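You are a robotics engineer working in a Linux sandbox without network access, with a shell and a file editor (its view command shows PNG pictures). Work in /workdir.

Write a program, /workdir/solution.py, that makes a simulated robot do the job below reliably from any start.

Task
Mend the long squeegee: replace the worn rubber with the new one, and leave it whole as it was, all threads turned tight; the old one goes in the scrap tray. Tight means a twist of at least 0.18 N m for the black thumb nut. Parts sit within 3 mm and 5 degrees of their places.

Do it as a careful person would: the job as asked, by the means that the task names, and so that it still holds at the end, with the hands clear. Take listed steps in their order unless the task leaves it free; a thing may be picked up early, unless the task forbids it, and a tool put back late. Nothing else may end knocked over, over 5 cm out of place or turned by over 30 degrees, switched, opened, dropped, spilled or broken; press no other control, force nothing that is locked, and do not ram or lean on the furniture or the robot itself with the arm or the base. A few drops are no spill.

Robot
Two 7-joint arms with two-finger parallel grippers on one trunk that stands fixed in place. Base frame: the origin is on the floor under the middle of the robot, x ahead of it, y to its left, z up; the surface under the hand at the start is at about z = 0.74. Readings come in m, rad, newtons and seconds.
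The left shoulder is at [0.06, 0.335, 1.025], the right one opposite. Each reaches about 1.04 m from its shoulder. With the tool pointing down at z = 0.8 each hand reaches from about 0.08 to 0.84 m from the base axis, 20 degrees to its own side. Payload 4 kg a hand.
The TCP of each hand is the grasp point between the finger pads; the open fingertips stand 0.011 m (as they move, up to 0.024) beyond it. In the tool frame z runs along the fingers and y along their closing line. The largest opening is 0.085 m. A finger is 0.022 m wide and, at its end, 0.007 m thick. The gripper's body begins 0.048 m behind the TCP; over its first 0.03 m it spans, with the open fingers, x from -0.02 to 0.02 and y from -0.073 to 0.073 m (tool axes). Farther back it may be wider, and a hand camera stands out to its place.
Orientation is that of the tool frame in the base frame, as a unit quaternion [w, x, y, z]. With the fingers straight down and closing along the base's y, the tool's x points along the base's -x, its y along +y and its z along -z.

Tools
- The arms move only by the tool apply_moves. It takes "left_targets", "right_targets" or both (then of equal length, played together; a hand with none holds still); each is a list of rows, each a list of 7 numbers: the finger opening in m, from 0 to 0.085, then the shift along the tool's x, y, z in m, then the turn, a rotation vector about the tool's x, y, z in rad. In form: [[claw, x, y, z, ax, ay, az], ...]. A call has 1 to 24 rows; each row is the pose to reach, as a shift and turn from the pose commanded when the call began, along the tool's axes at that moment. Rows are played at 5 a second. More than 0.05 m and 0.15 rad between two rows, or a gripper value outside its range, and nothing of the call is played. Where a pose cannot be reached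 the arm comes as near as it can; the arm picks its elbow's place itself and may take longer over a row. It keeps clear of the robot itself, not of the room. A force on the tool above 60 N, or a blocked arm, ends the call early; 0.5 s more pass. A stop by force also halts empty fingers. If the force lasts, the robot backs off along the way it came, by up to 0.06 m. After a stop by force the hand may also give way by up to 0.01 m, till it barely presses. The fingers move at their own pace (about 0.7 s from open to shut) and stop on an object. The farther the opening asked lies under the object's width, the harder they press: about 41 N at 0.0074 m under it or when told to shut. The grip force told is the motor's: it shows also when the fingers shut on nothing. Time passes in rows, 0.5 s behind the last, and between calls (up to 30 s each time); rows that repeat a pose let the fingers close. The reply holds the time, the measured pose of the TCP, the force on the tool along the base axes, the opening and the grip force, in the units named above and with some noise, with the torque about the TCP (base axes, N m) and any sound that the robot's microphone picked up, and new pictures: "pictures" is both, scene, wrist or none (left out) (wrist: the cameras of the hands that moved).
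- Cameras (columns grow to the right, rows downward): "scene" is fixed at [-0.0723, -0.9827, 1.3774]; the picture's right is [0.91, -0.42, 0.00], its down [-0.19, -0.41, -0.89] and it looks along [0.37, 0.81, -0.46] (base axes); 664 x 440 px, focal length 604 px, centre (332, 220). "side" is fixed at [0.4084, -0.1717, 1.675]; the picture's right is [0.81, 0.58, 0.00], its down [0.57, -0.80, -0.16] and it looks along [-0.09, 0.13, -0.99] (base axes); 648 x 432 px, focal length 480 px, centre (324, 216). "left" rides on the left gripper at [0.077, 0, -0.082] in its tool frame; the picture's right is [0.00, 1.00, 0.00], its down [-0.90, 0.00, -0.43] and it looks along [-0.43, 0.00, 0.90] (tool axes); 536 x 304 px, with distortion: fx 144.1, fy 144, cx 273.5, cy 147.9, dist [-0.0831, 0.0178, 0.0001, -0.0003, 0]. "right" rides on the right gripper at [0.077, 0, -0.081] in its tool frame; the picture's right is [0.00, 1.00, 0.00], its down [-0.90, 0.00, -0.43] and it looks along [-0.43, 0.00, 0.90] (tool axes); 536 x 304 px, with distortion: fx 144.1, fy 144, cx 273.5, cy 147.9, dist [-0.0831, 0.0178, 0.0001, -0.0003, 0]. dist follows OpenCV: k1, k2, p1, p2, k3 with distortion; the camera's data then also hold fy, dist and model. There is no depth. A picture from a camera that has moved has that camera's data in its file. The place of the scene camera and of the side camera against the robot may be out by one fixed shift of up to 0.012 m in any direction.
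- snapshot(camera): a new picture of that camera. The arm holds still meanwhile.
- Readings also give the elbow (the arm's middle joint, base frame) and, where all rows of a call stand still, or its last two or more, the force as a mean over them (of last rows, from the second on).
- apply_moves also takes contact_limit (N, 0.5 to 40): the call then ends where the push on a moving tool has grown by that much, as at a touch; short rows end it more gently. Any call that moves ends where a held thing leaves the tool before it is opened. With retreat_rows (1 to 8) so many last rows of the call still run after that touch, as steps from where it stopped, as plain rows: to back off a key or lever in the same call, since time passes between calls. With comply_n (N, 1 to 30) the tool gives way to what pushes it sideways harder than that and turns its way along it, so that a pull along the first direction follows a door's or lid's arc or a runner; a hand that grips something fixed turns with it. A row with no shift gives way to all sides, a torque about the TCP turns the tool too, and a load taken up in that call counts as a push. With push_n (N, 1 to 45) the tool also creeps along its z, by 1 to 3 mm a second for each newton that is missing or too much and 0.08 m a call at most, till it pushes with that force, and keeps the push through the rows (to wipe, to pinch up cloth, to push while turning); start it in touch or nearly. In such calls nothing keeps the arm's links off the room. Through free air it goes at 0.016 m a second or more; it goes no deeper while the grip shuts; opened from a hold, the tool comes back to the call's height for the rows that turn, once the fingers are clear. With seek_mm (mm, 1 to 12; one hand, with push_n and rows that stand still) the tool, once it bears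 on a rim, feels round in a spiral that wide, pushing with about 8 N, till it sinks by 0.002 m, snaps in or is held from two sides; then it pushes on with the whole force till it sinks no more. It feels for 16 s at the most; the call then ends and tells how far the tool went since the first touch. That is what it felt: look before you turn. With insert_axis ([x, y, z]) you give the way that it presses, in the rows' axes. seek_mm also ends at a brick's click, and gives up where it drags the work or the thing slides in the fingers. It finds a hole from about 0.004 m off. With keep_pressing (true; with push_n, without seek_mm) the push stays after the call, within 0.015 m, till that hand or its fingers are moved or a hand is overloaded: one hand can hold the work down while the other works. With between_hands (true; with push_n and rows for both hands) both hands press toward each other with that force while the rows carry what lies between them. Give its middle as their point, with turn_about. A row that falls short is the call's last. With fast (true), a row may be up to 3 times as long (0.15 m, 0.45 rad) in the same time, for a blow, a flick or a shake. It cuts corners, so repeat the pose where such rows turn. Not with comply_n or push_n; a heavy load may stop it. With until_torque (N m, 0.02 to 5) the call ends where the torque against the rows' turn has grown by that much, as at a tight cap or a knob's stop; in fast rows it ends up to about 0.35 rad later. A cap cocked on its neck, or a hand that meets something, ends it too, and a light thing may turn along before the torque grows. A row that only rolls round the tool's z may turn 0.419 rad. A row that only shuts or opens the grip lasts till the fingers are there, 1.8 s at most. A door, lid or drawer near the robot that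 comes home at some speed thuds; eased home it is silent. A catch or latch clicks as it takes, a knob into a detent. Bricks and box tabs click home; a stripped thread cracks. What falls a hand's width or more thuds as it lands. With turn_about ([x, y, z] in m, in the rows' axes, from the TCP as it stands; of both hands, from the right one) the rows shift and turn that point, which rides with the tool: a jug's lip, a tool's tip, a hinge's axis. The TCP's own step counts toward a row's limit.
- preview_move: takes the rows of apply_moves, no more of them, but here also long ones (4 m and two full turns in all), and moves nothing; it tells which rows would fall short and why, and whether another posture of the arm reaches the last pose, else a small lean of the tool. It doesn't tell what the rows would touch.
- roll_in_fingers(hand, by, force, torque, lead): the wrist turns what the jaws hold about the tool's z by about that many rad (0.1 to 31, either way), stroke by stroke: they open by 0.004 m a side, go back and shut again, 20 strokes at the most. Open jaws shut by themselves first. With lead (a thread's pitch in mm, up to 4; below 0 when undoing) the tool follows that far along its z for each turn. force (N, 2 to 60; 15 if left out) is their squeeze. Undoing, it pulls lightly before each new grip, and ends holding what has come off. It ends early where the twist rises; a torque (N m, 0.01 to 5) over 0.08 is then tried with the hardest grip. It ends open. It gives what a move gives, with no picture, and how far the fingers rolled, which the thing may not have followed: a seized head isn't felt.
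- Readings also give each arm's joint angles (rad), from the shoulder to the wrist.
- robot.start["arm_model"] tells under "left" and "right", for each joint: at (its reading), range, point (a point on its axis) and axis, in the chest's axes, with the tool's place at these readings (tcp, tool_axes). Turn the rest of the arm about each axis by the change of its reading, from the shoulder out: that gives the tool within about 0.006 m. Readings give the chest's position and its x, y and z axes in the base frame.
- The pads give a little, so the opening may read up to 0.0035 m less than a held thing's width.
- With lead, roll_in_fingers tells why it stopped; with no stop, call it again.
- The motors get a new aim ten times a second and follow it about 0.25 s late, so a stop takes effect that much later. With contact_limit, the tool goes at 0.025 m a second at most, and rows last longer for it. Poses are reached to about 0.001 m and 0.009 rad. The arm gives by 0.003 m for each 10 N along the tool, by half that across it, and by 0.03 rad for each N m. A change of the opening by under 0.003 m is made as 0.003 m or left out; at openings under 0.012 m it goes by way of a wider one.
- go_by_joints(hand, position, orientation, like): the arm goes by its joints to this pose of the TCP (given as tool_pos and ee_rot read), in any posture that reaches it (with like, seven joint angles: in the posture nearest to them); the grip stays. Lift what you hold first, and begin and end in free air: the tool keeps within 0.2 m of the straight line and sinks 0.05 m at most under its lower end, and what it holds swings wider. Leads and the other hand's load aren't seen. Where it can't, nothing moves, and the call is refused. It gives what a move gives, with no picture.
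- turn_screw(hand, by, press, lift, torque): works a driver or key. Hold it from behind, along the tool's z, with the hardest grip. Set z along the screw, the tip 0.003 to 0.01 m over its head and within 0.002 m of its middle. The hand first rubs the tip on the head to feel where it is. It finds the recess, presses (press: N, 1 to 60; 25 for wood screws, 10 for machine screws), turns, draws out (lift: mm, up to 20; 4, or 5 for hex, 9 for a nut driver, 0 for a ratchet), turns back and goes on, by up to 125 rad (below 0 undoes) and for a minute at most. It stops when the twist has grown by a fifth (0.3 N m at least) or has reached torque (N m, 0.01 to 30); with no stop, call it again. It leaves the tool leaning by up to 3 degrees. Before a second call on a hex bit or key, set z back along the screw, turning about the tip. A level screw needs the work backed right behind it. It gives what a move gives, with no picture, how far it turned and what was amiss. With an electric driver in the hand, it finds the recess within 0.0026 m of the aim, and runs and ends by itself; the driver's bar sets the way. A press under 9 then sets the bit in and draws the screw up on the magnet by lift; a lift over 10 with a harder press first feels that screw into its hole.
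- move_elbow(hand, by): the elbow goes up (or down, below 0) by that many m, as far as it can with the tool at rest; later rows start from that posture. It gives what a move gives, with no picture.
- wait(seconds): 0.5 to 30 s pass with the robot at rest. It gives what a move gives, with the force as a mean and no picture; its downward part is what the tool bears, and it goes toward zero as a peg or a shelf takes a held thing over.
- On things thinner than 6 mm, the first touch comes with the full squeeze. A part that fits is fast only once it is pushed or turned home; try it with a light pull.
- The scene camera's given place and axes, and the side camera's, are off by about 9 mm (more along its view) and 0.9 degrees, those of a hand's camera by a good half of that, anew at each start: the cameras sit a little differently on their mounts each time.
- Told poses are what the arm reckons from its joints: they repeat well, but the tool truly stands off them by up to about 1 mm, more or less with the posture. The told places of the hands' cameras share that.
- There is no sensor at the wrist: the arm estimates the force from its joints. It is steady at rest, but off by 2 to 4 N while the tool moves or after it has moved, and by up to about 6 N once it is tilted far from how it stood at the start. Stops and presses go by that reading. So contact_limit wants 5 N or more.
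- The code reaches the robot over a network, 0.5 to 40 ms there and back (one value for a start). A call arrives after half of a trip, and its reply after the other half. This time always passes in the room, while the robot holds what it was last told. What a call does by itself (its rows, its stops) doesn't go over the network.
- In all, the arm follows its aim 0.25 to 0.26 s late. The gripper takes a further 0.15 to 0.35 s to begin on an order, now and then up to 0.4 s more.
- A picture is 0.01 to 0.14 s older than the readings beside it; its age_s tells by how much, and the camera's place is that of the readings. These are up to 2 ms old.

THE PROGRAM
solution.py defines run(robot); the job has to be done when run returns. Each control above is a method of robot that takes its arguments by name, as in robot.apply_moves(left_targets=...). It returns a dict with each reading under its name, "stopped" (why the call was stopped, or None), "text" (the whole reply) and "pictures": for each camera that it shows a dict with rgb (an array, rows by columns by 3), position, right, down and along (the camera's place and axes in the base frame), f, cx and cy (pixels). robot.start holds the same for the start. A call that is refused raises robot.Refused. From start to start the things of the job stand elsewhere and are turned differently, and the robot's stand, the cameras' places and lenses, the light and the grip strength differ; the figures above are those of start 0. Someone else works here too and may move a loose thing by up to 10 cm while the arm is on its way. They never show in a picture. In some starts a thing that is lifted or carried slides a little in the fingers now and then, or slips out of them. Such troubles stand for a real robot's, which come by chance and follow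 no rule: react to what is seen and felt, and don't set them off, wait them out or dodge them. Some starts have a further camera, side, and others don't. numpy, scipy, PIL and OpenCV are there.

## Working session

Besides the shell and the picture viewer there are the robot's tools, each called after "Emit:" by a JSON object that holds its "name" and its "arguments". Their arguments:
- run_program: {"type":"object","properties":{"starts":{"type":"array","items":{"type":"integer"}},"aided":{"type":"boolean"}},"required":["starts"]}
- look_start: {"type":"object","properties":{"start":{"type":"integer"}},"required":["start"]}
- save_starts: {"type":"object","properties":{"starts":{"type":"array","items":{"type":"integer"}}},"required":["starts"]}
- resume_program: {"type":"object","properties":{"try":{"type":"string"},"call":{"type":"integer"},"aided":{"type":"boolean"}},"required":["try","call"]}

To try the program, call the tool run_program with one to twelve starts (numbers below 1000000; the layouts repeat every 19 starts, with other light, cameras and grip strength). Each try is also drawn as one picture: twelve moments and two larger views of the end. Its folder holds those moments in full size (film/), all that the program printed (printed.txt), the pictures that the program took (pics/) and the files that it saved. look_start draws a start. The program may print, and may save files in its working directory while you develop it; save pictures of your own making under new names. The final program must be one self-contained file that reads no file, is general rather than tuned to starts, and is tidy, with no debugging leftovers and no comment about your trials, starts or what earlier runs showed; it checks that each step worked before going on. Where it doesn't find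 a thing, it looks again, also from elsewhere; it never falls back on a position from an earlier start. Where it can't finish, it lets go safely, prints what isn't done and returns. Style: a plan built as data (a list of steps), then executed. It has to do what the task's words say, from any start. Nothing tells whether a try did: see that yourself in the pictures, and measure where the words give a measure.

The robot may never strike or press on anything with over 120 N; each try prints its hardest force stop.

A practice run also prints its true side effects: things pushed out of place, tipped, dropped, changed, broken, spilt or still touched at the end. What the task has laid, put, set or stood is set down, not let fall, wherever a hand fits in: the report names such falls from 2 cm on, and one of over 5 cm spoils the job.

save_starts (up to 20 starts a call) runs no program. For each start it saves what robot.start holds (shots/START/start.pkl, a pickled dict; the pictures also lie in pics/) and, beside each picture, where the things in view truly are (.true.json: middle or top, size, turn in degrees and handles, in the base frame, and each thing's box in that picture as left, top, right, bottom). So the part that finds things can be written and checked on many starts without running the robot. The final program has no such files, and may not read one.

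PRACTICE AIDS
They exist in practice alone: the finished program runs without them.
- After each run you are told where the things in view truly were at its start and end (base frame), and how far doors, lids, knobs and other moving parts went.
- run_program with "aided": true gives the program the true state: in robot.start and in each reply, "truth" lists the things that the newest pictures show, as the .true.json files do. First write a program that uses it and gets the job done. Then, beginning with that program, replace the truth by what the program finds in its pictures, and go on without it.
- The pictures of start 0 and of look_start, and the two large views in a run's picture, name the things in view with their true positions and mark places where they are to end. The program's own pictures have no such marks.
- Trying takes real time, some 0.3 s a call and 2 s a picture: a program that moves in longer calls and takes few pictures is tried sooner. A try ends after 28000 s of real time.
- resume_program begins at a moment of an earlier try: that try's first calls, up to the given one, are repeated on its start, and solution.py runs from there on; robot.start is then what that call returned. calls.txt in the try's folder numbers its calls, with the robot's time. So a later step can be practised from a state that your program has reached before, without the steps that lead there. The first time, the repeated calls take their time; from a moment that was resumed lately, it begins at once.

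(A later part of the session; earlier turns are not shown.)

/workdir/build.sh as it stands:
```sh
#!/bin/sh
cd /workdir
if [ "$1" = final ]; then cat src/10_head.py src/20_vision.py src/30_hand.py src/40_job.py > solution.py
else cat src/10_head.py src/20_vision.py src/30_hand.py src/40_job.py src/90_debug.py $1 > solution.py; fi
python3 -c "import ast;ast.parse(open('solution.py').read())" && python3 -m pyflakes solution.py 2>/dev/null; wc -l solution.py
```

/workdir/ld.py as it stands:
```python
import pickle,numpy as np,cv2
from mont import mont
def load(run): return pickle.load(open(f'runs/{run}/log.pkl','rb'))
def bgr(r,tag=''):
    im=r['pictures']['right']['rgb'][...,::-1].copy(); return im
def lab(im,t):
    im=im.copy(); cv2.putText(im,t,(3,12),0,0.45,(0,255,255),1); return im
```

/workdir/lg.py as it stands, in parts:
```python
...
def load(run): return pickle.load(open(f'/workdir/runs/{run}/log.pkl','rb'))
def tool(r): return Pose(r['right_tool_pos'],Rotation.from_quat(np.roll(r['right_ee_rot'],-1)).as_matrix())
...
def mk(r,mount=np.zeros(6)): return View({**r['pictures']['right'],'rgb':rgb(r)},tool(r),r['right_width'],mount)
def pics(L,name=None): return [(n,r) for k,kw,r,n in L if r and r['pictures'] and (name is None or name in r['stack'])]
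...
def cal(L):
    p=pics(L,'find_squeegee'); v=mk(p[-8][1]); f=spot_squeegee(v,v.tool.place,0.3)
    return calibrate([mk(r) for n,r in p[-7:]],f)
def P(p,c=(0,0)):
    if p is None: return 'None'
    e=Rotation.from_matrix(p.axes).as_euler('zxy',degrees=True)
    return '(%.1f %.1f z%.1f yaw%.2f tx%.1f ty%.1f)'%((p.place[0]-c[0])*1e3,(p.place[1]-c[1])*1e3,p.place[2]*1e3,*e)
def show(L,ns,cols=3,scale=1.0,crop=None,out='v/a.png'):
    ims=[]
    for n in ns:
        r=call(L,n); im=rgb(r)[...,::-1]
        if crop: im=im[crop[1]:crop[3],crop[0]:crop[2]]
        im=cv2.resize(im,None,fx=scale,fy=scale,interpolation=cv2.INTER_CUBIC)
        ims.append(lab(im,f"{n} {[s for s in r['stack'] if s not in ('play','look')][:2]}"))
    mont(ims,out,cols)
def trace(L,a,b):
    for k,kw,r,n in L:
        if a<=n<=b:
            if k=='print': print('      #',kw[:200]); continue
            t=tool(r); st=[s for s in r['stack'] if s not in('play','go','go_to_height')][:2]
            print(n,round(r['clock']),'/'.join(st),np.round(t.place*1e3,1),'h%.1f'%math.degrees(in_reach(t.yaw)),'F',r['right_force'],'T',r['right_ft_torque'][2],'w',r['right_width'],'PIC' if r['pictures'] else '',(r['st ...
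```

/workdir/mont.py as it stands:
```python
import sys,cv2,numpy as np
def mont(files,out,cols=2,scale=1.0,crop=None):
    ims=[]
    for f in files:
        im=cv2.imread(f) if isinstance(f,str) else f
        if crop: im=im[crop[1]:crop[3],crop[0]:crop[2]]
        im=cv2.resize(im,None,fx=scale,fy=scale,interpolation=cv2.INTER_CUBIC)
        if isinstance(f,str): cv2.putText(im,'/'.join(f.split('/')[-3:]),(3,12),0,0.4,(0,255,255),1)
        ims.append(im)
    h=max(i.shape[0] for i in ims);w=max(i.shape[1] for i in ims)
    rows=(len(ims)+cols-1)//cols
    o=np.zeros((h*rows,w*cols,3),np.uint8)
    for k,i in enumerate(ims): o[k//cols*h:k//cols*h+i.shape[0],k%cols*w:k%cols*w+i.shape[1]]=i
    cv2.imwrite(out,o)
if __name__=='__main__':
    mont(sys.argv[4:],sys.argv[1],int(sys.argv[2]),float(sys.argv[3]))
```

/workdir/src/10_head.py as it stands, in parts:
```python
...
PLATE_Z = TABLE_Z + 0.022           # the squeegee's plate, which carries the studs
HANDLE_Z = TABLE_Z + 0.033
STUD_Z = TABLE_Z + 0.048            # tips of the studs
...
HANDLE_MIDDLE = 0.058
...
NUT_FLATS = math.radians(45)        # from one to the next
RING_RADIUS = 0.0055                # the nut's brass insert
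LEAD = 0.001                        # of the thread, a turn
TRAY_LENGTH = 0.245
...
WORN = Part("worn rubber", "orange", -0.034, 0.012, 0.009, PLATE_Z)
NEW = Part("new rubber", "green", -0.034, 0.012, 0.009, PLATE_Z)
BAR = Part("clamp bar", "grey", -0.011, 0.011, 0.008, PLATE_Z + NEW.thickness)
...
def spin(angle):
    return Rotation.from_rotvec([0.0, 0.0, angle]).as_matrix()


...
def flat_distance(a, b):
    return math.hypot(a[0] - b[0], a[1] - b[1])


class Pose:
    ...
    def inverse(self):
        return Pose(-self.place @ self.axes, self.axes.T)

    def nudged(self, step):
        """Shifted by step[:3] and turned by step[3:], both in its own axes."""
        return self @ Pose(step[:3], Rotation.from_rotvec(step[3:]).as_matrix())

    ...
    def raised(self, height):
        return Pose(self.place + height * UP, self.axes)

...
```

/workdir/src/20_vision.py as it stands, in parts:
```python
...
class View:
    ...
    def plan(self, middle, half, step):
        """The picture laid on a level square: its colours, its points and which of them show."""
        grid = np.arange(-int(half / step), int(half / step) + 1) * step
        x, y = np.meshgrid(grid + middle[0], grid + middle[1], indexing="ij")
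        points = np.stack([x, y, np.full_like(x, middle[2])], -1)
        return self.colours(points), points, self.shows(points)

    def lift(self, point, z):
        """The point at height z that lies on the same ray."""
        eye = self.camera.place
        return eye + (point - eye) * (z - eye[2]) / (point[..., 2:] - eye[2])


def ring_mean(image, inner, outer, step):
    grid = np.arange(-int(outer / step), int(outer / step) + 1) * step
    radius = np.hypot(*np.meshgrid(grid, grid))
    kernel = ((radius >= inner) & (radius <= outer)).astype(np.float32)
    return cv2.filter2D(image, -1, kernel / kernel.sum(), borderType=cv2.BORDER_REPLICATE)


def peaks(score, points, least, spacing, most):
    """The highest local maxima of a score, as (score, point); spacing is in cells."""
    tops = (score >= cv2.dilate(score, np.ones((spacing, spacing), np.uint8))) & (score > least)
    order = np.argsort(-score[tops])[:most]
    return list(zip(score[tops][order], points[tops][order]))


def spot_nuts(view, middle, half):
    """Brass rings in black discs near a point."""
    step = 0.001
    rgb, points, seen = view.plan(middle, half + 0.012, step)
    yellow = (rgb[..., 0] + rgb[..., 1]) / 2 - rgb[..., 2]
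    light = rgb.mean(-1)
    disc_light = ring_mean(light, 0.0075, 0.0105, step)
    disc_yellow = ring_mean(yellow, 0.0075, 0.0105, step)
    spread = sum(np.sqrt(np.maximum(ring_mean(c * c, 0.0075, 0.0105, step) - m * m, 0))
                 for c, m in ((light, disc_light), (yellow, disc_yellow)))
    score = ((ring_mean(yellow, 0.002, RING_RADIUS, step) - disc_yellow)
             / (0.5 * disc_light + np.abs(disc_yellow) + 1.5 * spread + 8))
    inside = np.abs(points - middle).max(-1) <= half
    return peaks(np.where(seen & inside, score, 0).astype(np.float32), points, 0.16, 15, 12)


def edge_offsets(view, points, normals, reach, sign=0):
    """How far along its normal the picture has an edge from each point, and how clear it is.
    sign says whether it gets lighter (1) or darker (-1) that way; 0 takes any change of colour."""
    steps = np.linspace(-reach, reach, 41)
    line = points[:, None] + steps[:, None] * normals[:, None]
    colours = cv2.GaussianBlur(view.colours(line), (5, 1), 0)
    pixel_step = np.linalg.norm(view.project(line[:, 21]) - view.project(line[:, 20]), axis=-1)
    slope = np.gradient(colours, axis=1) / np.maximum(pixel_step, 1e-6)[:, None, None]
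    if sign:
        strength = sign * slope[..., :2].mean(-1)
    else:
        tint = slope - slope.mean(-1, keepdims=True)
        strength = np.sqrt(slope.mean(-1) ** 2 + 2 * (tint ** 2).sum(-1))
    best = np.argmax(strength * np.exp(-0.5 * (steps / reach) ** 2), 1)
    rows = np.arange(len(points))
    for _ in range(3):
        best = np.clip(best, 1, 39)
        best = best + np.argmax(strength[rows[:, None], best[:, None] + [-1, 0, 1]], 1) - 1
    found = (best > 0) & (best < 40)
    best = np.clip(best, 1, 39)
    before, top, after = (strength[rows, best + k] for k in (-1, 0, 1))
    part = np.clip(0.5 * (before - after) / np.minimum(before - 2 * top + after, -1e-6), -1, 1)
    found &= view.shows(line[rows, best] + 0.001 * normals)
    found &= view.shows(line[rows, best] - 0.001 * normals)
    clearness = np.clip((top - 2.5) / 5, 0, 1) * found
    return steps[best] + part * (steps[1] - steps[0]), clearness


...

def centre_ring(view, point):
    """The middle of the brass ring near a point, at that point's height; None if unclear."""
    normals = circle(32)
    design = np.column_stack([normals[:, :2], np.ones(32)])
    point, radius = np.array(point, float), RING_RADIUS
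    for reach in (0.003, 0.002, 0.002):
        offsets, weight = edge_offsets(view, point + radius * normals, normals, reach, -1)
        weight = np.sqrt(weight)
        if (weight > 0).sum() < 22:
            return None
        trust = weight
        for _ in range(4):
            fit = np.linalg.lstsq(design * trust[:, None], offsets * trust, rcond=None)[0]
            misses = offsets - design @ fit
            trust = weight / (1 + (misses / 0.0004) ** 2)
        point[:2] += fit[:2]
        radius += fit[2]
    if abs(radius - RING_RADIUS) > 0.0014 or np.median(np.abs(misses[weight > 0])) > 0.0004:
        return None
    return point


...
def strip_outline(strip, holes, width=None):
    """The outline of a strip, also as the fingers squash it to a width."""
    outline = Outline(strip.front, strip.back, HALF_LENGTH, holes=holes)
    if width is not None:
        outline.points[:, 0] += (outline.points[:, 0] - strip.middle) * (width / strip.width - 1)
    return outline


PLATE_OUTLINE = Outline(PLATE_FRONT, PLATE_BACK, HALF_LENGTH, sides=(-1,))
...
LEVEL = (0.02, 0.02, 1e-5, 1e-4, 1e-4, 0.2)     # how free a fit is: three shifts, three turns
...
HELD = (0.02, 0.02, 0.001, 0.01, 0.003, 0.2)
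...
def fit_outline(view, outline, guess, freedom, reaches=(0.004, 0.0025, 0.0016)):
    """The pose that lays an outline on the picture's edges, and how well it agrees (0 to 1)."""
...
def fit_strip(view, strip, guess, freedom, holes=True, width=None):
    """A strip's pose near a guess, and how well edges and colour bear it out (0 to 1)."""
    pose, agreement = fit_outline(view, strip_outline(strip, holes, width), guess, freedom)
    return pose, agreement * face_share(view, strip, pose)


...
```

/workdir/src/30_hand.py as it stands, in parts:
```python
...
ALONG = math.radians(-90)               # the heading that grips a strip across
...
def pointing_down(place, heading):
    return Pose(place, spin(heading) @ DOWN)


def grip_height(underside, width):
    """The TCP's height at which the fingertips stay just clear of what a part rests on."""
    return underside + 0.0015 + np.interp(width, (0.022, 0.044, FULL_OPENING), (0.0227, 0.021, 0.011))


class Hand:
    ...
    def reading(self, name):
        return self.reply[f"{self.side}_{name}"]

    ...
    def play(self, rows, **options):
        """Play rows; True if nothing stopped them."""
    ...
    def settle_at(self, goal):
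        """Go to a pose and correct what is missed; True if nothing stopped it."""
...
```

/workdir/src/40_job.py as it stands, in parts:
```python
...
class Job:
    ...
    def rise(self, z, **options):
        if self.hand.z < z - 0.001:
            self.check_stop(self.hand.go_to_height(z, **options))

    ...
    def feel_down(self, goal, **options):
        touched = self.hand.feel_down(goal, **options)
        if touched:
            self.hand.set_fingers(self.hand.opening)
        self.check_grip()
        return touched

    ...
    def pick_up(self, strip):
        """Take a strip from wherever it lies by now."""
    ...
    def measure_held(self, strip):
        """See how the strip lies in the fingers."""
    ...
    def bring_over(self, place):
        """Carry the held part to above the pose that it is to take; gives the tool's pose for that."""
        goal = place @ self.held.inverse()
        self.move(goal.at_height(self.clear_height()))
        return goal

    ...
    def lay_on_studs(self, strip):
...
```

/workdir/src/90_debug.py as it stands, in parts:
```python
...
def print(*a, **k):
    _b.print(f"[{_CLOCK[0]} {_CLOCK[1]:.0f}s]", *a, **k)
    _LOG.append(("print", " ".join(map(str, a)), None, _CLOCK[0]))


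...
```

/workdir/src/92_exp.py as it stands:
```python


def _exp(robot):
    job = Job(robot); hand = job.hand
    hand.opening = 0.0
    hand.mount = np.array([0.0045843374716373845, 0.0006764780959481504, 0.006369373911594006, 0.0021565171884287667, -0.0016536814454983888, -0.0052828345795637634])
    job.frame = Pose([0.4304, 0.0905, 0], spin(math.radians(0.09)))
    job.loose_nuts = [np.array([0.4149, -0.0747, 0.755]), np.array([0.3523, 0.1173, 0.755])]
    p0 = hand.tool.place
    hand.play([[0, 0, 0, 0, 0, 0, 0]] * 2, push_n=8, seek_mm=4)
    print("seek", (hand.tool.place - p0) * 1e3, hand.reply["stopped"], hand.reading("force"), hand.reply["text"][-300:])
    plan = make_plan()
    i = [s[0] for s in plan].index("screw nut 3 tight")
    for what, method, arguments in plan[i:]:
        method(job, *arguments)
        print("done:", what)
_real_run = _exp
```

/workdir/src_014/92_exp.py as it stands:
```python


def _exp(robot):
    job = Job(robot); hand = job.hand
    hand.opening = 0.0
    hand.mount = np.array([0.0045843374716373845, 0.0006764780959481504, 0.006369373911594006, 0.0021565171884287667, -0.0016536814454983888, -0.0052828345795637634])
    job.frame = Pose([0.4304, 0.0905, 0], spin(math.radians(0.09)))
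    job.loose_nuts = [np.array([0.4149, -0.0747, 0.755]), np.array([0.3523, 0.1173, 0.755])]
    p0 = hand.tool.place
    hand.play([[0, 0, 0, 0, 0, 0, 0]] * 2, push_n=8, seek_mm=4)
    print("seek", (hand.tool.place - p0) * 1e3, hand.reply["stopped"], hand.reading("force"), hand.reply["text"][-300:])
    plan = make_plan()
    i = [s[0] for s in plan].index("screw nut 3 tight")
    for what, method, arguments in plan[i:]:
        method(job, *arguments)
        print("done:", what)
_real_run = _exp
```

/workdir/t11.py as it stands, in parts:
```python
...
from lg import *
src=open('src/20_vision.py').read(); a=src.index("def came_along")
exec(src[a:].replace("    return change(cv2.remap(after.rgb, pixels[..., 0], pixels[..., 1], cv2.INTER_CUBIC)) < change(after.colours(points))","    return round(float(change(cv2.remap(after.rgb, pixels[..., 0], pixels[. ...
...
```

```bash
cd /workdir && python3 - <<'EOF'
from lg import *
L=load('016_start39'); mount,frame=cal(L)
trace(L,140,146); trace(L,306,320)
for n,r in pics(L,'measure_held'):
    if n<300: continue
    v=mk(r,mount)
    if 'put_back_bar' in r['stack']: break
    g=pointing_down([NEW.middle,0,grip_height(-NEW.thickness,NEW.width)],ALONG).inverse()
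    out=[]
    for dz in (0,-0.005):
        p,s=fit_strip(v,NEW,(v.tool@g).nudged([0,0,dz,0,0,0]),HELD,width=v.opening)
        out.append('%.2f %s'%(s,P(frame.inverse()@p)))
    print(n,v.opening,*out)
L=load('016_start37'); trace(L,358,365)
L=load('016_start40'); trace(L,545,551)
EOF
```

```text
140 292 look/nut_comes_off [479.7 -60.2 816.6] h40.0 F [-0.5, -1.9, 0.0] T 0.08 w 0.0255 PIC 
      # Done: unscrew nut 2
141 292 rise/park_nut [479.5 -60.2 823.5] h40.0 F [-1.7, -2.2, 0.8] T 0.16 w 0.0255  
142 294 move/park_nut [479.9 -60.2 823.1] h-0.1 F [-1.3, -1.9, 0.2] T -0.1 w 0.0255  
143 295 look/look [479.8 -60.4 823.3] h0.0 F [-1.3, -1.8, 0.3] T -0.1 w 0.0255 PIC 
144 296 move/park_nut [401.7 -22.  824. ] h0.0 F [-2.1, -1.0, 0.0] T 0.17 w 0.0248  
145 299 feel_down/feel_down [402.1 -19.  778.2] h-0.0 F [-2.7, -1.4, 3.3] T 0.06 w 0.0  stopped in row 13 (right hand): the force on the tool change
146 300 set_fingers/feel_down [402.  -20.1 778.4] h-0.0 F [-1.5, 0.4, 4.2] T 0.07 w 0.0  
      # Trying again: the nut slipped out of the fingers.
306 562 settle_at/grasp [352.  142.3 761.1] h-245.3 F [-2.1, -1.2, -0.7] T 0.13 w 0.0605  
307 563 settle_at/grasp [351.8 141.4 761.2] h-245.3 F [-2.3, -1.4, -0.4] T 0.0 w 0.0605  
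308 564 settle_at/grasp [351.  142.1 761.2] h-245.3 F [-2.7, -1.4, 1.1] T 0.08 w 0.0605  
309 565 set_fingers/grasp [351.4 142.  761.8] h-244.9 F [-2.9, -1.9, 1.6] T 0.06 w 0.0439  
310 568 rise/pick_up [351.  141.9 815. ] h-244.9 F [-1.7, 0.2, -0.7] T 0.13 w 0.0439  
311 573 move/bring_over [467.8 -61.  815.6] h-90.0 F [-1.2, 0.5, 0.6] T 0.07 w 0.0439  
312 574 look/look [467.8 -60.8 815.5] h-90.0 F [-1.4, 0.4, 1.0] T 0.09 w 0.0439 PIC 
313 574 settle_at/lay_on_studs [468.  -60.8 817.9] h-90.0 F [-1.2, -0.5, -0.5] T 0.11 w 0.0439  
314 576 settle_at/lay_on_studs [468.  -60.7 817.9] h-90.0 F [-1.2, -0.5, -0.5] T 0.12 w 0.0439  
315 576 settle_at/lay_on_studs [468.  -60.7 818. ] h-90.0 F [-1.2, -0.5, -0.5] T 0.12 w 0.0439  
316 577 settle_at/lay_on_studs [468.  -60.7 818. ] h-90.0 F [-1.3, -0.6, -0.5] T 0.11 w 0.0439  
317 578 settle_at/lay_on_studs [468.  -60.7 818. ] h-90.0 F [-1.3, -0.5, -0.5] T 0.12 w 0.0439  
318 579 settle_at/lay_on_studs [468.  -60.7 817.9] h-90.0 F [-1.2, -0.6, -0.5] T 0.12 w 0.0439  
319 581 feel_down/feel_down [467.6 -60.7 815. ] h-89.6 F [-2.4, -0.5, 0.7] T -0.03 w 0.0439  stopped in row 9 (right hand): the force on the tool changed
320 582 set_fingers/feel_down [467.5 -60.7 815.1] h-89.5 F [-2.2, -0.3, 0.4] T -0.02 w 0.0439  
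      #    the new rubber missed the studs at 0.0260
312 0.0439 0.90 (-0.8 -0.2 z797.6 yaw-0.09 tx0.2 ty-0.9) 0.92 (-0.7 -0.2 z797.0 yaw-0.10 tx0.2 ty-0.9)
322 0.0439 0.87 (-1.4 -0.5 z801.2 yaw0.36 tx0.1 ty-0.7) 0.90 (-1.4 -0.5 z800.5 yaw0.33 tx0.1 ty-0.7)
332 0.0439 0.84 (-1.1 -0.4 z801.3 yaw0.25 tx-0.0 ty-0.8) 0.86 (-1.0 -0.3 z800.7 yaw0.23 tx-0.1 ty-0.7)
342 0.0439 0.87 (0.5 -0.6 z801.5 yaw-0.03 tx0.0 ty-0.6) 0.89 (0.5 -0.6 z800.8 yaw-0.03 tx0.0 ty-0.6)
347 0.0439 0.88 (-2.6 0.0 z801.3 yaw-0.08 tx-0.0 ty-0.6) 0.91 (-2.5 0.0 z800.7 yaw-0.08 tx-0.1 ty-0.6)
357 0.0439 0.83 (-0.7 1.6 z801.6 yaw0.12 tx-0.0 ty-0.9) 0.88 (-0.7 1.6 z800.9 yaw0.10 tx0.0 ty-0.9)
362 0.0439 0.88 (-1.0 -2.3 z801.7 yaw0.01 tx-0.2 ty-0.8) 0.93 (-1.0 -2.3 z801.0 yaw-0.00 tx-0.1 ty-0.7)
371 0.0439 0.85 (-0.8 -0.1 z801.4 yaw0.66 tx0.2 ty-0.5) 0.90 (-0.8 -0.1 z800.7 yaw0.64 tx0.2 ty-0.5)
377 0.0439 0.85 (-0.9 -0.5 z801.7 yaw-0.89 tx-0.0 ty-0.8) 0.87 (-0.8 -0.4 z801.0 yaw-0.91 tx-0.0 ty-0.7)
358 612 settle_at/set_nut_on_stud [479.3   9.  815.2] h40.0 F [0.5, -1.0, 0.4] T 0.16 w 0.0248  
359 613 settle_at/set_nut_on_stud [479.2   7.4 813.9] h40.0 F [1.2, -0.2, 0.1] T 0.01 w 0.0248  
360 614 settle_at/set_nut_on_stud [479.9   8.1 814.3] h40.0 F [0.7, -0.4, 0.1] T -0.06 w 0.0248  
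361 615 settle_at/set_nut_on_stud [479.5   9.6 815. ] h40.0 F [-0.5, -0.4, 0.1] T -0.03 w 0.0248  
362 616 settle_at/set_nut_on_stud [479.    8.3 814.7] h40.0 F [0.3, 0.9, 0.8] T -0.04 w 0.0248  
363 618 feel_down/feel_down [479.2   8.4 808.4] h40.0 F [0.4, 1.4, 2.9] T -0.07 w 0.0239  stopped in row 9 (right hand): the force on the tool changed
364 619 set_fingers/feel_down [479.2   8.4 808.4] h40.0 F [0.7, 1.3, 2.6] T -0.06 w 0.0239  
365 620 look/look [479.2   8.4 808.4] h40.0 F [0.8, 1.2, 2.6] T -0.07 w 0.0239 PIC 
      #    nut in hand [-1.2 -0.  -0. ]
      # Trying again: the nut has slid in the fingers.
545 1019 settle_at/grasp [ 268.7 -194.   785.4] h-93.5 F [0.0, 0.0, -0.2] T 0.15 w 0.0604  
546 1020 settle_at/grasp [ 270.1 -192.9  785.3] h-93.5 F [0.4, 0.4, -0.7] T 0.09 w 0.0604  
547 1021 settle_at/grasp [ 269.8 -193.4  785.2] h-93.5 F [1.2, 0.6, -1.2] T 0.21 w 0.0604  
548 1022 settle_at/grasp [ 269.8 -193.3  785.2] h-93.5 F [1.2, 0.6, -1.2] T 0.21 w 0.0604  
549 1022 settle_at/grasp [ 269.5 -194.6  785.2] h-93.5 F [0.8, -0.2, -1.1] T 0.27 w 0.0604  
550 1023 settle_at/grasp [ 269.5 -194.6  785.2] h-93.5 F [0.7, -0.2, -1.1] T 0.27 w 0.0604  
551 1025 feel_down/grasp [ 270.2 -193.6  777.8] h-93.5 F [-0.5, -0.8, 0.4] T 0.13 w 0.0604  stopped in row 4 (right hand): the force on the tool changed
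```

```bash
cd /workdir && python3 - <<'EOF'
from lg import *
L=load('016_start39'); mount,frame=cal(L)
for n,r in pics(L,'lies_uppermost'):
    st=r['stack']; v=mk(r,mount)
    strip=BAR if ('take_off_bar' in st or 'fasten' in st or 'put_back_bar' in st) else WORN if 'scrap_worn_rubber' in st else NEW if 'lay_on_studs' in st else None
    if strip is None: p,s=fit_outline(v,PLATE_OUTLINE,frame.raised(PLATE_Z),LEVEL)
    else: p,s=fit_outline(v,strip_outline(strip,False),frame.raised(strip.seat_z+strip.thickness),LEVEL)
    print(n,strip and strip.name,'%.2f'%s,P(frame.inverse()@p))
for k,kw,r,n in L:
    if r and 312<n<392 and 'feel_down' in r['stack'][:2]+r['stack'][2:3] and 'contact_limit' in kw:
        t=frame.inverse()@tool(r); print(n,np.round(t.place*1e3,1),'%.2f'%math.degrees(t.yaw),r['right_force'],r['right_ft_torque'],bool(r['stopped']))
show(L,[312,377],2,2.0,(150,0,400,260))
EOF
```

```text
242 clamp bar 0.96 (-0.1 -0.1 z779.0 yaw0.33 tx-0.0 ty0.0)
266 worn rubber 0.99 (-0.3 -0.9 z771.0 yaw0.35 tx-0.0 ty0.0)
293 None 1.00 (-1.0 -0.4 z762.0 yaw0.03 tx0.0 ty0.0)
391 new rubber 0.93 (0.2 0.5 z771.0 yaw-0.12 tx-0.0 ty0.0)
416 clamp bar 0.98 (-0.2 1.3 z779.0 yaw0.07 tx-0.0 ty-0.0)
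420 clamp bar 0.98 (-0.0 1.2 z779.0 yaw0.06 tx0.0 ty0.0)
502 clamp bar 0.95 (-0.4 0.7 z779.0 yaw0.20 tx0.0 ty0.0)
581 clamp bar 0.88 (0.2 0.6 z779.0 yaw0.10 tx-0.0 ty-0.0)
319 [-12.3  -0.3 815. ] -89.49 [-2.4, -0.5, 0.7] [-0.08, -0.22, -0.03] True
329 [-11.5  -0.  814.4] -90.05 [0.1, 0.1, 0.0] [-0.12, 0.09, 0.02] True
339 [-10.4  -0.2 814. ] -89.73 [-0.6, 0.3, -0.9] [-0.17, 0.08, 0.16] True
344 [-13.5  -0.2 815.1] -89.73 [-0.4, -0.2, 1.6] [0.03, 0.09, 0.13] True
354 [-11.8   0.3 814.8] -89.57 [-1.5, -1.1, -0.3] [0.05, -0.07, 0.12] True
359 [-12.   -2.1 814.8] -89.73 [-0.3, -2.3, 0.6] [0.28, 0.18, 0.03] True
368 [-12.3  -0.4 815. ] -89.09 [-2.7, -1.8, 1.2] [0.01, -0.28, 0.12] True
374 [-12.7  -0.5 815.1] -90.55 [-0.9, -0.4, 0.4] [0.06, 0.01, 0.07] True
384 [-11.4   0.4 808.3] -89.82 [-0.7, -0.6, 0.2] [-0.05, 0.05, 0.05] False
385 [-11.    0.6 789.4] -89.90 [-0.3, -1.3, 5.0] [-0.41, 0.16, 0.12] False
```

View /workdir/v/a.png

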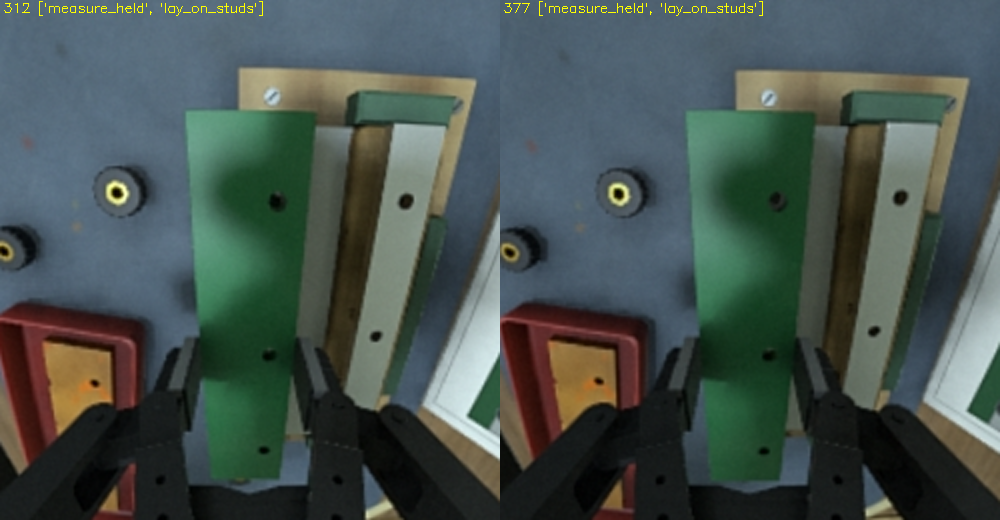

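```bash
cd /workdir && python3 - <<'EOF'
from lg import *
L=load('016_start40'); trace(L,551,555)
print([(n,round(tool(r).place[2]*1e3,1),round(tool(r).place[0]*1e3,1)) for k,kw,r,n in L if r and n>555 and 'contact_limit' in kw][:14])
L=load('016_start39'); mount,frame=cal(L)
print(list(mount), frame.place, frame.yaw)
open('src/92_exp.py','w').write(f'''

def _exp(robot):
    job = Job(robot); hand = job.hand
    hand.opening = 0.0
    hand.mount = np.array({[float(x) for x in mount]})
    job.frame = Pose([{frame.place[0]}, {frame.place[1]}, 0], spin({frame.yaw}))
    job.screwed_on = set()
    job.part, job.held_width = NEW, hand.width
    job.held = pointing_down([NEW.middle,0,grip_height(-NEW.thickness,NEW.width)],ALONG).inverse().nudged([0,0,-0.004,0,0,0])
    for strip in (NEW, BAR):
        if strip is BAR:
            job.lay_on_studs(NEW)
            job.strips[BAR] = job.frame @ Pose([HANDLE_MIDDLE, 0, HANDLE_Z + BAR.thickness], np.eye(3))
            job.pick_up(BAR)
        seat = job.seat(strip)
        clear = STUD_Z + 0.003 - strip.seat_z
        job.bring_over(seat)
        for x, y, turn in ((-1,-0.4,0),(1.5,0,0),(-1.5,0,0),(0,1.5,0),(0,-1.5,0),(0,0,0.8),(0,0,-0.8),(1.5,1.5,0.5),(-1.5,1.5,-0.5),(0,0,1.5),(0.7,0,0),(0,0.7,0),(-0.7,0,0),(0,-0.7,0)):
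            job.measure_held(strip)
            goal = seat.nudged([x / 1000, y / 1000, 0, 0, 0, math.radians(turn)]) @ job.held.inverse()
            hand.settle_at(goal.raised(clear))
            t = job.feel_down(goal.raised(clear - 0.01), step=0.001, limit=8)
            z0 = hand.z - goal.place[2]; t0 = hand.reply["clock"]
            if t:
                hand.play([[0.0] * 7] * 2, push_n=8, seek_mm=3)
            p = job.frame.inverse() @ hand.tool @ job.held
            print("EXP", strip.colour, (x, y, turn), t, "%.1f -> %.1f" % (z0 * 1e3, (hand.z - goal.place[2]) * 1e3), np.round(p.place[:2] * 1e3, 1), "%.2f" % math.degrees(p.yaw), "%.0fs" % (hand.reply["clock"] - t0), hand.reading("force"), (hand.reply["stopped"] or "")[-70:] if t else "")
            job.rise(goal.place[2] + clear + 0.001, step=0.003)
    job.lay_on_studs(BAR)
_real_run = _exp
''')
EOF
./build.sh src/92_exp.py
```

```text
551 1025 feel_down/grasp [ 270.2 -193.6  777.8] h-93.5 F [-0.5, -0.8, 0.4] T 0.13 w 0.0604  stopped in row 4 (right hand): the force on the tool changed
552 1026 feel_down/grasp [ 270.4 -193.7  777.7] h-93.1 F [0.7, 0.5, 0.5] T 0.06 w 0.0604  stopped in row 3 (right hand): the force on the tool changed
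553 1026 move/grasp [ 269.  -194.2  794.9] h-93.1 F [0.7, 0.7, -0.4] T 0.04 w 0.0604  
554 1027 rise/open_up [ 269.  -194.4  829.8] h-93.6 F [0.5, -0.4, -1.5] T 0.06 w 0.0604  
555 1028 set_fingers/open_up [ 269.  -194.3  829.5] h-93.6 F [0.6, 0.0, -1.2] T 0.08 w 0.0604  
[(560, np.float64(777.5), np.float64(271.3)), (561, np.float64(777.5), np.float64(271.8)), (570, np.float64(777.9), np.float64(267.3)), (571, np.float64(778.0), np.float64(268.6)), (582, np.float64(777.7), np.float64(271.2)), (583, np.float64(777.4), np.float64(271.2)), (592, np.float64(777.8), np.float64(269.1)), (593, np.float64(777.6), np.float64(269.4)), (601, np.float64(777.7), np.float64(270.2)), (602, np.float64(777.7), np.float64(270.1)), (611, np.float64(777.8), np.float64(272.0)), (612, np.float64(777.9), np.float64(272.7)), (622, np.float64(777.6), np.float64(267.6)), (623, np.float64(777.6), np.float64(268.0))]
[np.float64(-0.00127520124857294), np.float64(-0.0025038331857691), np.float64(-0.017042992209574948), np.float64(-0.004513426032785687), np.float64(0.007670453393472549), np.float64(-0.005067213157709961)] [ 0.4799 -0.0604  0.    ] -0.0018416583126300134
1440 solution.py
```

Emit:
{"name": "resume_program", "arguments": {"try": "016_start39", "call": 311}}

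```text
start 39: the program ran to its end; ended at 1000 s after 262 calls; force stops 0; side effects: none; picture: runs/017_start39/film.png
truly, at the start (base frame, m): new rubber middle [0.351, 0.142, 0.744], turned 115.0 degrees; clamp bar middle [0.48, -0.06, 0.775], turned -90.0 degrees; black thumb nut middle [0.48, 0.01, 0.786], turned -90.0 degrees; black thumb nut middle [0.48, -0.06, 0.786], turned -90.0 degrees; black thumb nut middle [0.48, -0.13, 0.786], turned -90.0 degrees; worn rubber middle [0.469, -0.06, 0.766], turned -90.0 degrees; scrap top [0.336, -0.185, 0.744], turned -100.0 degrees; long squeegee middle [0.513, -0.06, 0.768], turned -90.0 degrees; squeegee leaflet middle [0.716, 0.055, 0.873], turned -92.0 degrees; green bundle middle [0.465, -0.4, 0.748], turned 0.0 degrees; scrap tray middle [0.336, -0.185, 0.752], turned -100.0 degrees; orange bundle middle [0.465, -0.475, 0.748], turned 0.0 degrees; yellow mesh panel middle [0.515, 0.313, 0.75], turned 0.0 degrees; red frame clip middle [0.374, 0.315, 0.748], turned -90.0 degrees; red frame clip middle [0.306, 0.315, 0.748], turned -90.0 degrees; red frame clip middle [0.374, 0.375, 0.748], turned -90.0 degrees
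truly, at the end (base frame, m): new rubber middle [0.469, -0.059, 0.766], turned -90.0 degrees; clamp bar middle [0.48, -0.059, 0.775], turned -90.0 degrees; black thumb nut middle [0.402, 0.009, 0.747], turned -127.0 degrees; black thumb nut middle [0.331, -0.021, 0.747], turned -151.0 degrees; black thumb nut middle [0.465, -0.225, 0.747], turned -130.0 degrees; worn rubber middle [0.338, -0.185, 0.748], turned -100.0 degrees; scrap top [0.337, -0.185, 0.744], turned -100.0 degrees; long squeegee middle [0.513, -0.059, 0.768], turned -90.0 degrees; scrap tray middle [0.337, -0.185, 0.752], turned -100.0 degrees; corner pin middle [0.335, 0.513, 0.76], turned -90.0 degrees; corner pin middle [0.335, 0.469, 0.76], turned -90.0 degrees; squeegee leaflet middle [0.716, 0.055, 0.873], turned -92.0 degrees; red frame clip middle [0.374, 0.375, 0.748], turned -90.0 degrees; red frame clip middle [0.306, 0.375, 0.748], turned -90.0 degrees; red frame clip middle [0.374, 0.315, 0.748], turned -90.0 degrees; red frame clip middle [0.306, 0.315, 0.748], turned -90.0 degrees
truly, parts that move: white sample box left side turns from 90 (shut) to 0 (open) degrees: 0 at the start, 0 to 0 on the way, 0 at the end; white sample box left front ear turns from 90 (shut) to 0 (open) degrees: -0 at the start, -0 to -0 on the way, -0 at the end
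................................................................................................................................................................................................................................................................................................................................................................................................................................................................................................................................................................................................................................................................................................................................................................................................................................................................................................................................................................................................................................................................................................................................................................................................................................................................................................................................................................................................................................................................................................................................................................................................................................................................................................................................................................................................................................................................................................................................................................................................................................................................................................................................................................................................................................................................................................................................................................................................................................................................................................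..............
['EXP grey (0, -0.7, 0) False 10.7 -> 10.7 [ 0.  -0.4] -0.03 0s [-0.7, -0.7, 0.3] ']
```

```bash
cd /workdir && grep -h "EXP\|missed\|Error\|Lost\|Trouble" runs/017*/printed.txt | cut -d']' -f2- | cut -c1-190
```

```text
 EXP green (-1, -0.4, 0) True 25.7 -> -0.4 [ 0.4 -2.2] 0.58 8s [0.1, 0.2, 0.2]  or is held from two sides; the commanded pose is now the measured one
 EXP green (1.5, 0, 0) True 25.0 -> -0.3 [ 1.6 -1.8] 0.31 5s [-1.1, -1.4, 2.3]  or is held from two sides; the commanded pose is now the measured one
 EXP green (-1.5, 0, 0) True 25.8 -> -0.6 [-0.4  1. ] 0.00 7s [-1.5, -3.3, 1.0]  or is held from two sides; the commanded pose is now the measured one
 EXP green (0, 1.5, 0) False 19.1 -> 19.1 [0.4 1.2] -0.01 0s [-1.1, -1.4, -1.2] 
 EXP green (0, -1.5, 0) True 25.8 -> -0.5 [-0.2 -0.4] -0.03 19s [4.7, -1.0, 5.7] 
 EXP green (0, 0, 0.8) True 25.8 -> -0.5 [-0.  -0.3] 0.06 6s [0.0, -1.9, 1.4]  or is held from two sides; the commanded pose is now the measured one
 EXP green (0, 0, -0.8) True 24.2 -> -0.7 [-0.4  0.3] -0.44 4s [0.3, -1.2, 2.8]  or is held from two sides; the commanded pose is now the measured one
 EXP green (1.5, 1.5, 0.5) True 25.7 -> -0.8 [-0.3  0.7] -0.28 10s [-2.9, -2.7, 1.1]  or is held from two sides; the commanded pose is now the measured one
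 EXP green (-1.5, 1.5, -0.5) True 25.0 -> -0.6 [0.3 0.9] -0.29 4s [-1.5, -0.3, 1.2]  or is held from two sides; the commanded pose is now the measured one
 EXP green (0, 0, 1.5) True 24.8 -> -0.7 [-0.4  1.2] 0.34 8s [-1.5, -1.3, 0.3]  or is held from two sides; the commanded pose is now the measured one
 EXP green (0.7, 0, 0) True 25.3 -> -0.3 [-0.5  1.3] 0.02 4s [-0.3, -1.5, -0.5]  or is held from two sides; the commanded pose is now the measured one
 EXP green (0, 0.7, 0) False 18.6 -> 18.6 [0.4 0.6] 0.11 0s [0.0, -1.2, -0.2] 
 EXP green (-0.7, 0, 0) False 19.1 -> 19.1 [-0.6  0.1] 0.12 0s [0.9, -0.1, 0.2] 
 EXP green (0, -0.7, 0) False 19.0 -> 19.0 [ 0.2 -0.5] 0.05 0s [-1.2, -1.7, -1.2] 
 EXP grey (-1, -0.4, 0) False 9.6 -> 9.6 [-0.8 -0.5] 0.10 0s [-1.7, -3.2, -0.5] 
 EXP grey (1.5, 0, 0) True 16.9 -> -0.1 [-0.8 -2.1] 0.06 5s [0.9, -0.6, 0.2]  or is held from two sides; the commanded pose is now the measured one
 EXP grey (-1.5, 0, 0) True 17.0 -> -0.0 [-1.4 -0.7] 0.17 5s [-0.2, -0.8, 1.1]  or is held from two sides; the commanded pose is now the measured one
 EXP grey (0, 1.5, 0) True 17.1 -> -0.1 [-1.  -0.2] 0.04 5s [-1.1, -0.7, 0.0]  or is held from two sides; the commanded pose is now the measured one
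 EXP grey (0, -1.5, 0) False 10.2 -> 10.2 [ 0.3 -1.6] -0.05 0s [-0.6, -1.6, -0.9] 
 EXP grey (0, 0, 0.8) True 16.8 -> -0.1 [-0.2 -0.3] 0.65 5s [-2.6, -0.7, 0.2]  or is held from two sides; the commanded pose is now the measured one
 EXP grey (0, 0, -0.8) False 9.6 -> 9.6 [-0.4  0.1] -0.73 0s [-2.1, -1.7, -0.6] 
 EXP grey (1.5, 1.5, 0.5) True 17.3 -> 0.8 [-1.   0.3] -0.02 5s [0.3, 0.0, 1.2]  or is held from two sides; the commanded pose is now the measured one
 EXP grey (-1.5, 1.5, -0.5) True 17.6 -> 0.5 [-1.1 -0.3] 0.09 5s [-1.0, -0.1, 0.5]  or is held from two sides; the commanded pose is now the measured one
 EXP grey (0, 0, 1.5) False 12.0 -> 12.0 [ 0.1 -0.2] 1.27 0s [-2.4, -0.3, 3.6] 
 EXP grey (0.7, 0, 0) False 9.6 -> 9.6 [ 0.9 -0.7] -0.27 0s [-1.0, -1.0, -0.5] 
 EXP grey (0, 0.7, 0) False 10.0 -> 10.0 [0.4 0.6] 0.19 0s [-0.6, -2.0, -1.1] 
 EXP grey (-0.7, 0, 0) False 10.0 -> 10.0 [-0.4  0.4] -0.10 0s [-1.6, -0.4, -1.8] 
 EXP grey (0, -0.7, 0) False 10.7 -> 10.7 [ 0.  -0.4] -0.03 0s [-0.7, -0.7, 0.3] 
 -0.03 0s [-0.7, -0.7, 0.3] ']
```

```bash
cd /workdir && python3 - <<'EOF'
p='src/10_head.py'; s=open(p).read()
s=s.replace('''RING_RADIUS = 0.0055                # the nut's brass insert
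''','''RING_RADIUS = 0.0055                # the nut's brass insert, on its top
COLLAR_RADIUS = 0.009               # and on its underside
''')
open(p,'w').write(s)
p='src/20_vision.py'; s=open(p).read()
old=s[s.index('def spot_nuts('):s.index('def edge_offsets')]
new='''def spot_nuts(view, middle, half, radius=RING_RADIUS):
    """Brass rings of that radius in black discs near a point."""
    step = 0.001
    rgb, points, seen = view.plan(middle, half + radius + 0.0065, step)
    yellow = (rgb[..., 0] + rgb[..., 1]) / 2 - rgb[..., 2]
    light = rgb.mean(-1)
    disc = (radius + 0.002, radius + 0.005, step)
    disc_light, disc_yellow = ring_mean(light, *disc), ring_mean(yellow, *disc)
    spread = sum(np.sqrt(np.maximum(ring_mean(c * c, *disc) - m * m, 0))
                 for c, m in ((light, disc_light), (yellow, disc_yellow)))
    score = ((ring_mean(yellow, 0.002, radius, step) - disc_yellow)
             / (0.5 * disc_light + np.abs(disc_yellow) + 1.5 * spread + 8))
    inside = np.abs(points - middle).max(-1) <= half
    return peaks(np.where(seen & inside, score, 0).astype(np.float32), points, 0.16, 15, 12)


def spot_black(view, middle, half):
    """Black things of about a nut's size near a point."""
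    step = 0.0015
    rgb, points, seen = view.plan(middle, half + 0.025, step)
    rgb = np.log(np.maximum(rgb, 0) + 8)
    light = rgb.max(-1)
    wide, narrow = (cv2.getStructuringElement(cv2.MORPH_ELLIPSE, (size, size)) for size in (27, 7))
    depth = cv2.morphologyEx(cv2.morphologyEx(light, cv2.MORPH_BLACKHAT, wide), cv2.MORPH_OPEN, narrow)
    tint = ring_mean(light - rgb.min(-1), 0.0, 0.007, step)
    score = ring_mean(depth, 0.0, 0.011, step) - 1.5 * ring_mean(depth, 0.018, 0.024, step) - 0.5 * tint
    clear = ring_mean(seen.astype(np.float32), 0.0, 0.016, step) > 0.99
    inside = np.abs(points - middle).max(-1) <= half
    return peaks(np.where(clear & inside, score, 0).astype(np.float32), points, 0.05, 17, 12)


'''
s=s.replace(old,new)
s=s.replace('def centre_ring(view, point):','def centre_ring(view, point, wanted=RING_RADIUS):')
s=s.replace('"""The middle of the brass ring near a point, at','"""The middle of a brass ring of the wanted radius near a point, at')
s=s.replace('point, radius = np.array(point, float), RING_RADIUS','point, radius = np.array(point, float), wanted')
s=s.replace('if abs(radius - RING_RADIUS) > 0.0014','if abs(radius - wanted) > 0.0014')
open(p,'w').write(s)
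EOF
cat > t18.py <<'EOF'
from lg import *
for run,n,p in (('015_start20',103,(.475,-.2,.752)),('015_start21',156,(.4032,-.0894,.786)),('015_start22',104,(.424,-.3777,.753)),('015_start23',102,(.324,-.301,.755)),('015_start25',102,(.4787,-.2333,.755)),('015_start28',102,(.4949,-.1456,.755)),('015_start28',485,(.4361,.0465,.755)),('015_start28',644,(.3192,.0044,.755))):
    L=load(run); mount,frame=cal(L); p=np.array(p)
    for m,r in [e for e in pics(L) if e[0]<=n][-3:]:
        v=mk(r,mount); out=[]
        for f in (lambda *a:spot_nuts(*a),lambda *a:spot_nuts(*a,COLLAR_RADIUS),spot_black):
            sp=f(v,frame([-0.05,0,.76]),0.33); d=[flat_distance(v.lift(s,p[2]),p) for _,s in sp]
            k=int(np.argmin(d)) if d else -1
            out.append('%d/%d %.2f %.1fmm'%(k,len(sp),sp[k][0],d[k]*1e3) if d and d[k]<0.015 else '-/%d'%len(sp))
        print(run[-2:],m,' | '.join(out),[None if c is None else np.round((c-p)[:2]*1e3,1).tolist() for c in (centre_ring(v,p),centre_ring(v,p,COLLAR_RADIUS))])
L=load('015_start20'); mount,frame=cal(L); p=np.array((.475,-.2,.755))
for m,r in pics(L,'find_stray_nut')[3:12]:
    v=mk(r,mount); sp=spot_black(v,frame([-0.05,0,.757]),0.33)
    print(m,[('*' if flat_distance(s,p)<0.012 else '')+'%.2f'%c for c,s in sp][:8],[np.round((s-p)[:2]*1e3).tolist() for c,s in sp if flat_distance(s,p)<0.012])
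EOF
python3 t18.py
```

```text
20 98 2/6 0.19 5.1mm | -/7 | 0/12 0.38 0.6mm [None, None]
20 100 7/12 0.17 5.6mm | -/8 | 0/12 0.33 5.7mm [[1.2, -1.3], None]
20 103 -/9 | -/7 | 1/12 0.19 13.3mm [None, [-1.0, 2.8]]
21 151 1/8 0.52 0.3mm | 2/8 0.37 1.5mm | -/12 [[0.4, -0.4], None]
21 153 1/12 0.59 1.1mm | 1/12 0.50 1.5mm | 2/12 0.32 10.6mm [[0.1, -0.4], None]
21 156 1/12 0.61 0.8mm | 1/12 0.53 1.5mm | 10/12 0.14 11.1mm [[0.4, -0.4], None]
22 99 2/4 0.19 1.8mm | -/6 | 3/12 0.18 14.7mm [[-1.1, -1.9], None]
22 101 0/5 0.55 0.9mm | -/2 | 7/10 0.09 14.4mm [[0.1, -1.4], None]
22 104 0/1 0.78 0.4mm | 0/4 0.27 0.8mm | -/11 [[-0.1, -0.1], None]
23 97 0/5 0.51 0.7mm | 3/7 0.18 1.5mm | 3/12 0.26 11.4mm [None, None]
23 99 1/7 0.36 0.9mm | 3/5 0.19 1.6mm | -/12 [[0.0, 1.2], None]
23 102 -/11 | -/10 | -/12 [None, None]
25 97 2/7 0.36 1.3mm | 0/8 0.64 1.7mm | -/12 [None, [-1.0, 0.1]]
25 99 0/12 0.44 0.5mm | 0/11 0.66 2.4mm | -/12 [None, [-0.5, 0.6]]
25 102 0/10 0.51 0.5mm | 0/12 0.72 1.2mm | -/12 [None, [-0.3, 0.1]]
28 97 2/6 0.41 1.4mm | 0/7 0.80 0.9mm | -/12 [None, [-0.7, -0.7]]
28 99 0/7 0.41 0.4mm | 0/5 0.58 1.3mm | -/12 [None, [-0.8, 0.5]]
28 102 0/8 0.42 1.0mm | 0/8 0.80 1.2mm | -/12 [None, [-0.1, -0.5]]
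28 480 1/5 0.38 1.4mm | 0/4 0.98 1.4mm | -/12 [None, [-0.9, -1.3]]
28 482 1/4 0.39 0.8mm | 1/6 0.55 1.4mm | -/12 [None, [-0.1, -0.0]]
28 485 1/4 0.37 0.5mm | 0/4 0.77 0.8mm | -/12 [None, [0.3, -0.4]]
28 639 1/4 0.31 0.8mm | 0/4 0.46 0.8mm | -/12 [None, [0.1, 0.2]]
28 641 1/7 0.35 1.1mm | 1/5 0.41 2.3mm | -/12 [None, [0.0, 0.5]]
28 644 0/3 0.41 0.0mm | 0/4 0.49 1.5mm | -/12 [None, [0.3, 0.1]]
115 ['*0.47', '0.27', '0.26', '0.26', '0.17', '0.16', '0.15', '0.14'] [[-1.0, 4.0]]
117 ['*0.34', '0.24', '0.21', '0.18', '0.18', '0.17', '0.17', '0.16'] [[5.0, 7.0]]
120 ['0.90', '0.63', '0.19', '*0.14', '0.13', '0.13', '0.12', '0.10'] [[2.0, -2.0]]
137 ['*0.57', '0.30', '0.29', '0.23', '0.21', '0.18', '0.17', '0.17'] [[-3.0, 4.0]]
139 ['*0.33', '0.27', '0.19', '0.18', '0.18', '0.17', '0.17', '0.17'] [[3.0, 7.0]]
142 ['0.86', '0.65', '0.19', '0.15', '0.13', '0.11', '0.11', '*0.10'] [[3.0, -1.0]]
154 ['*0.51', '0.28', '0.26', '0.21', '0.21', '0.20', '0.19', '0.16'] [[-1.0, 5.0]]
156 ['*0.32', '0.20', '0.19', '0.19', '0.18', '0.17', '0.17', '0.17'] [[3.0, 7.0]]
159 ['0.87', '0.61', '0.18', '0.16', '0.12', '0.12', '0.12', '0.11'] []
```

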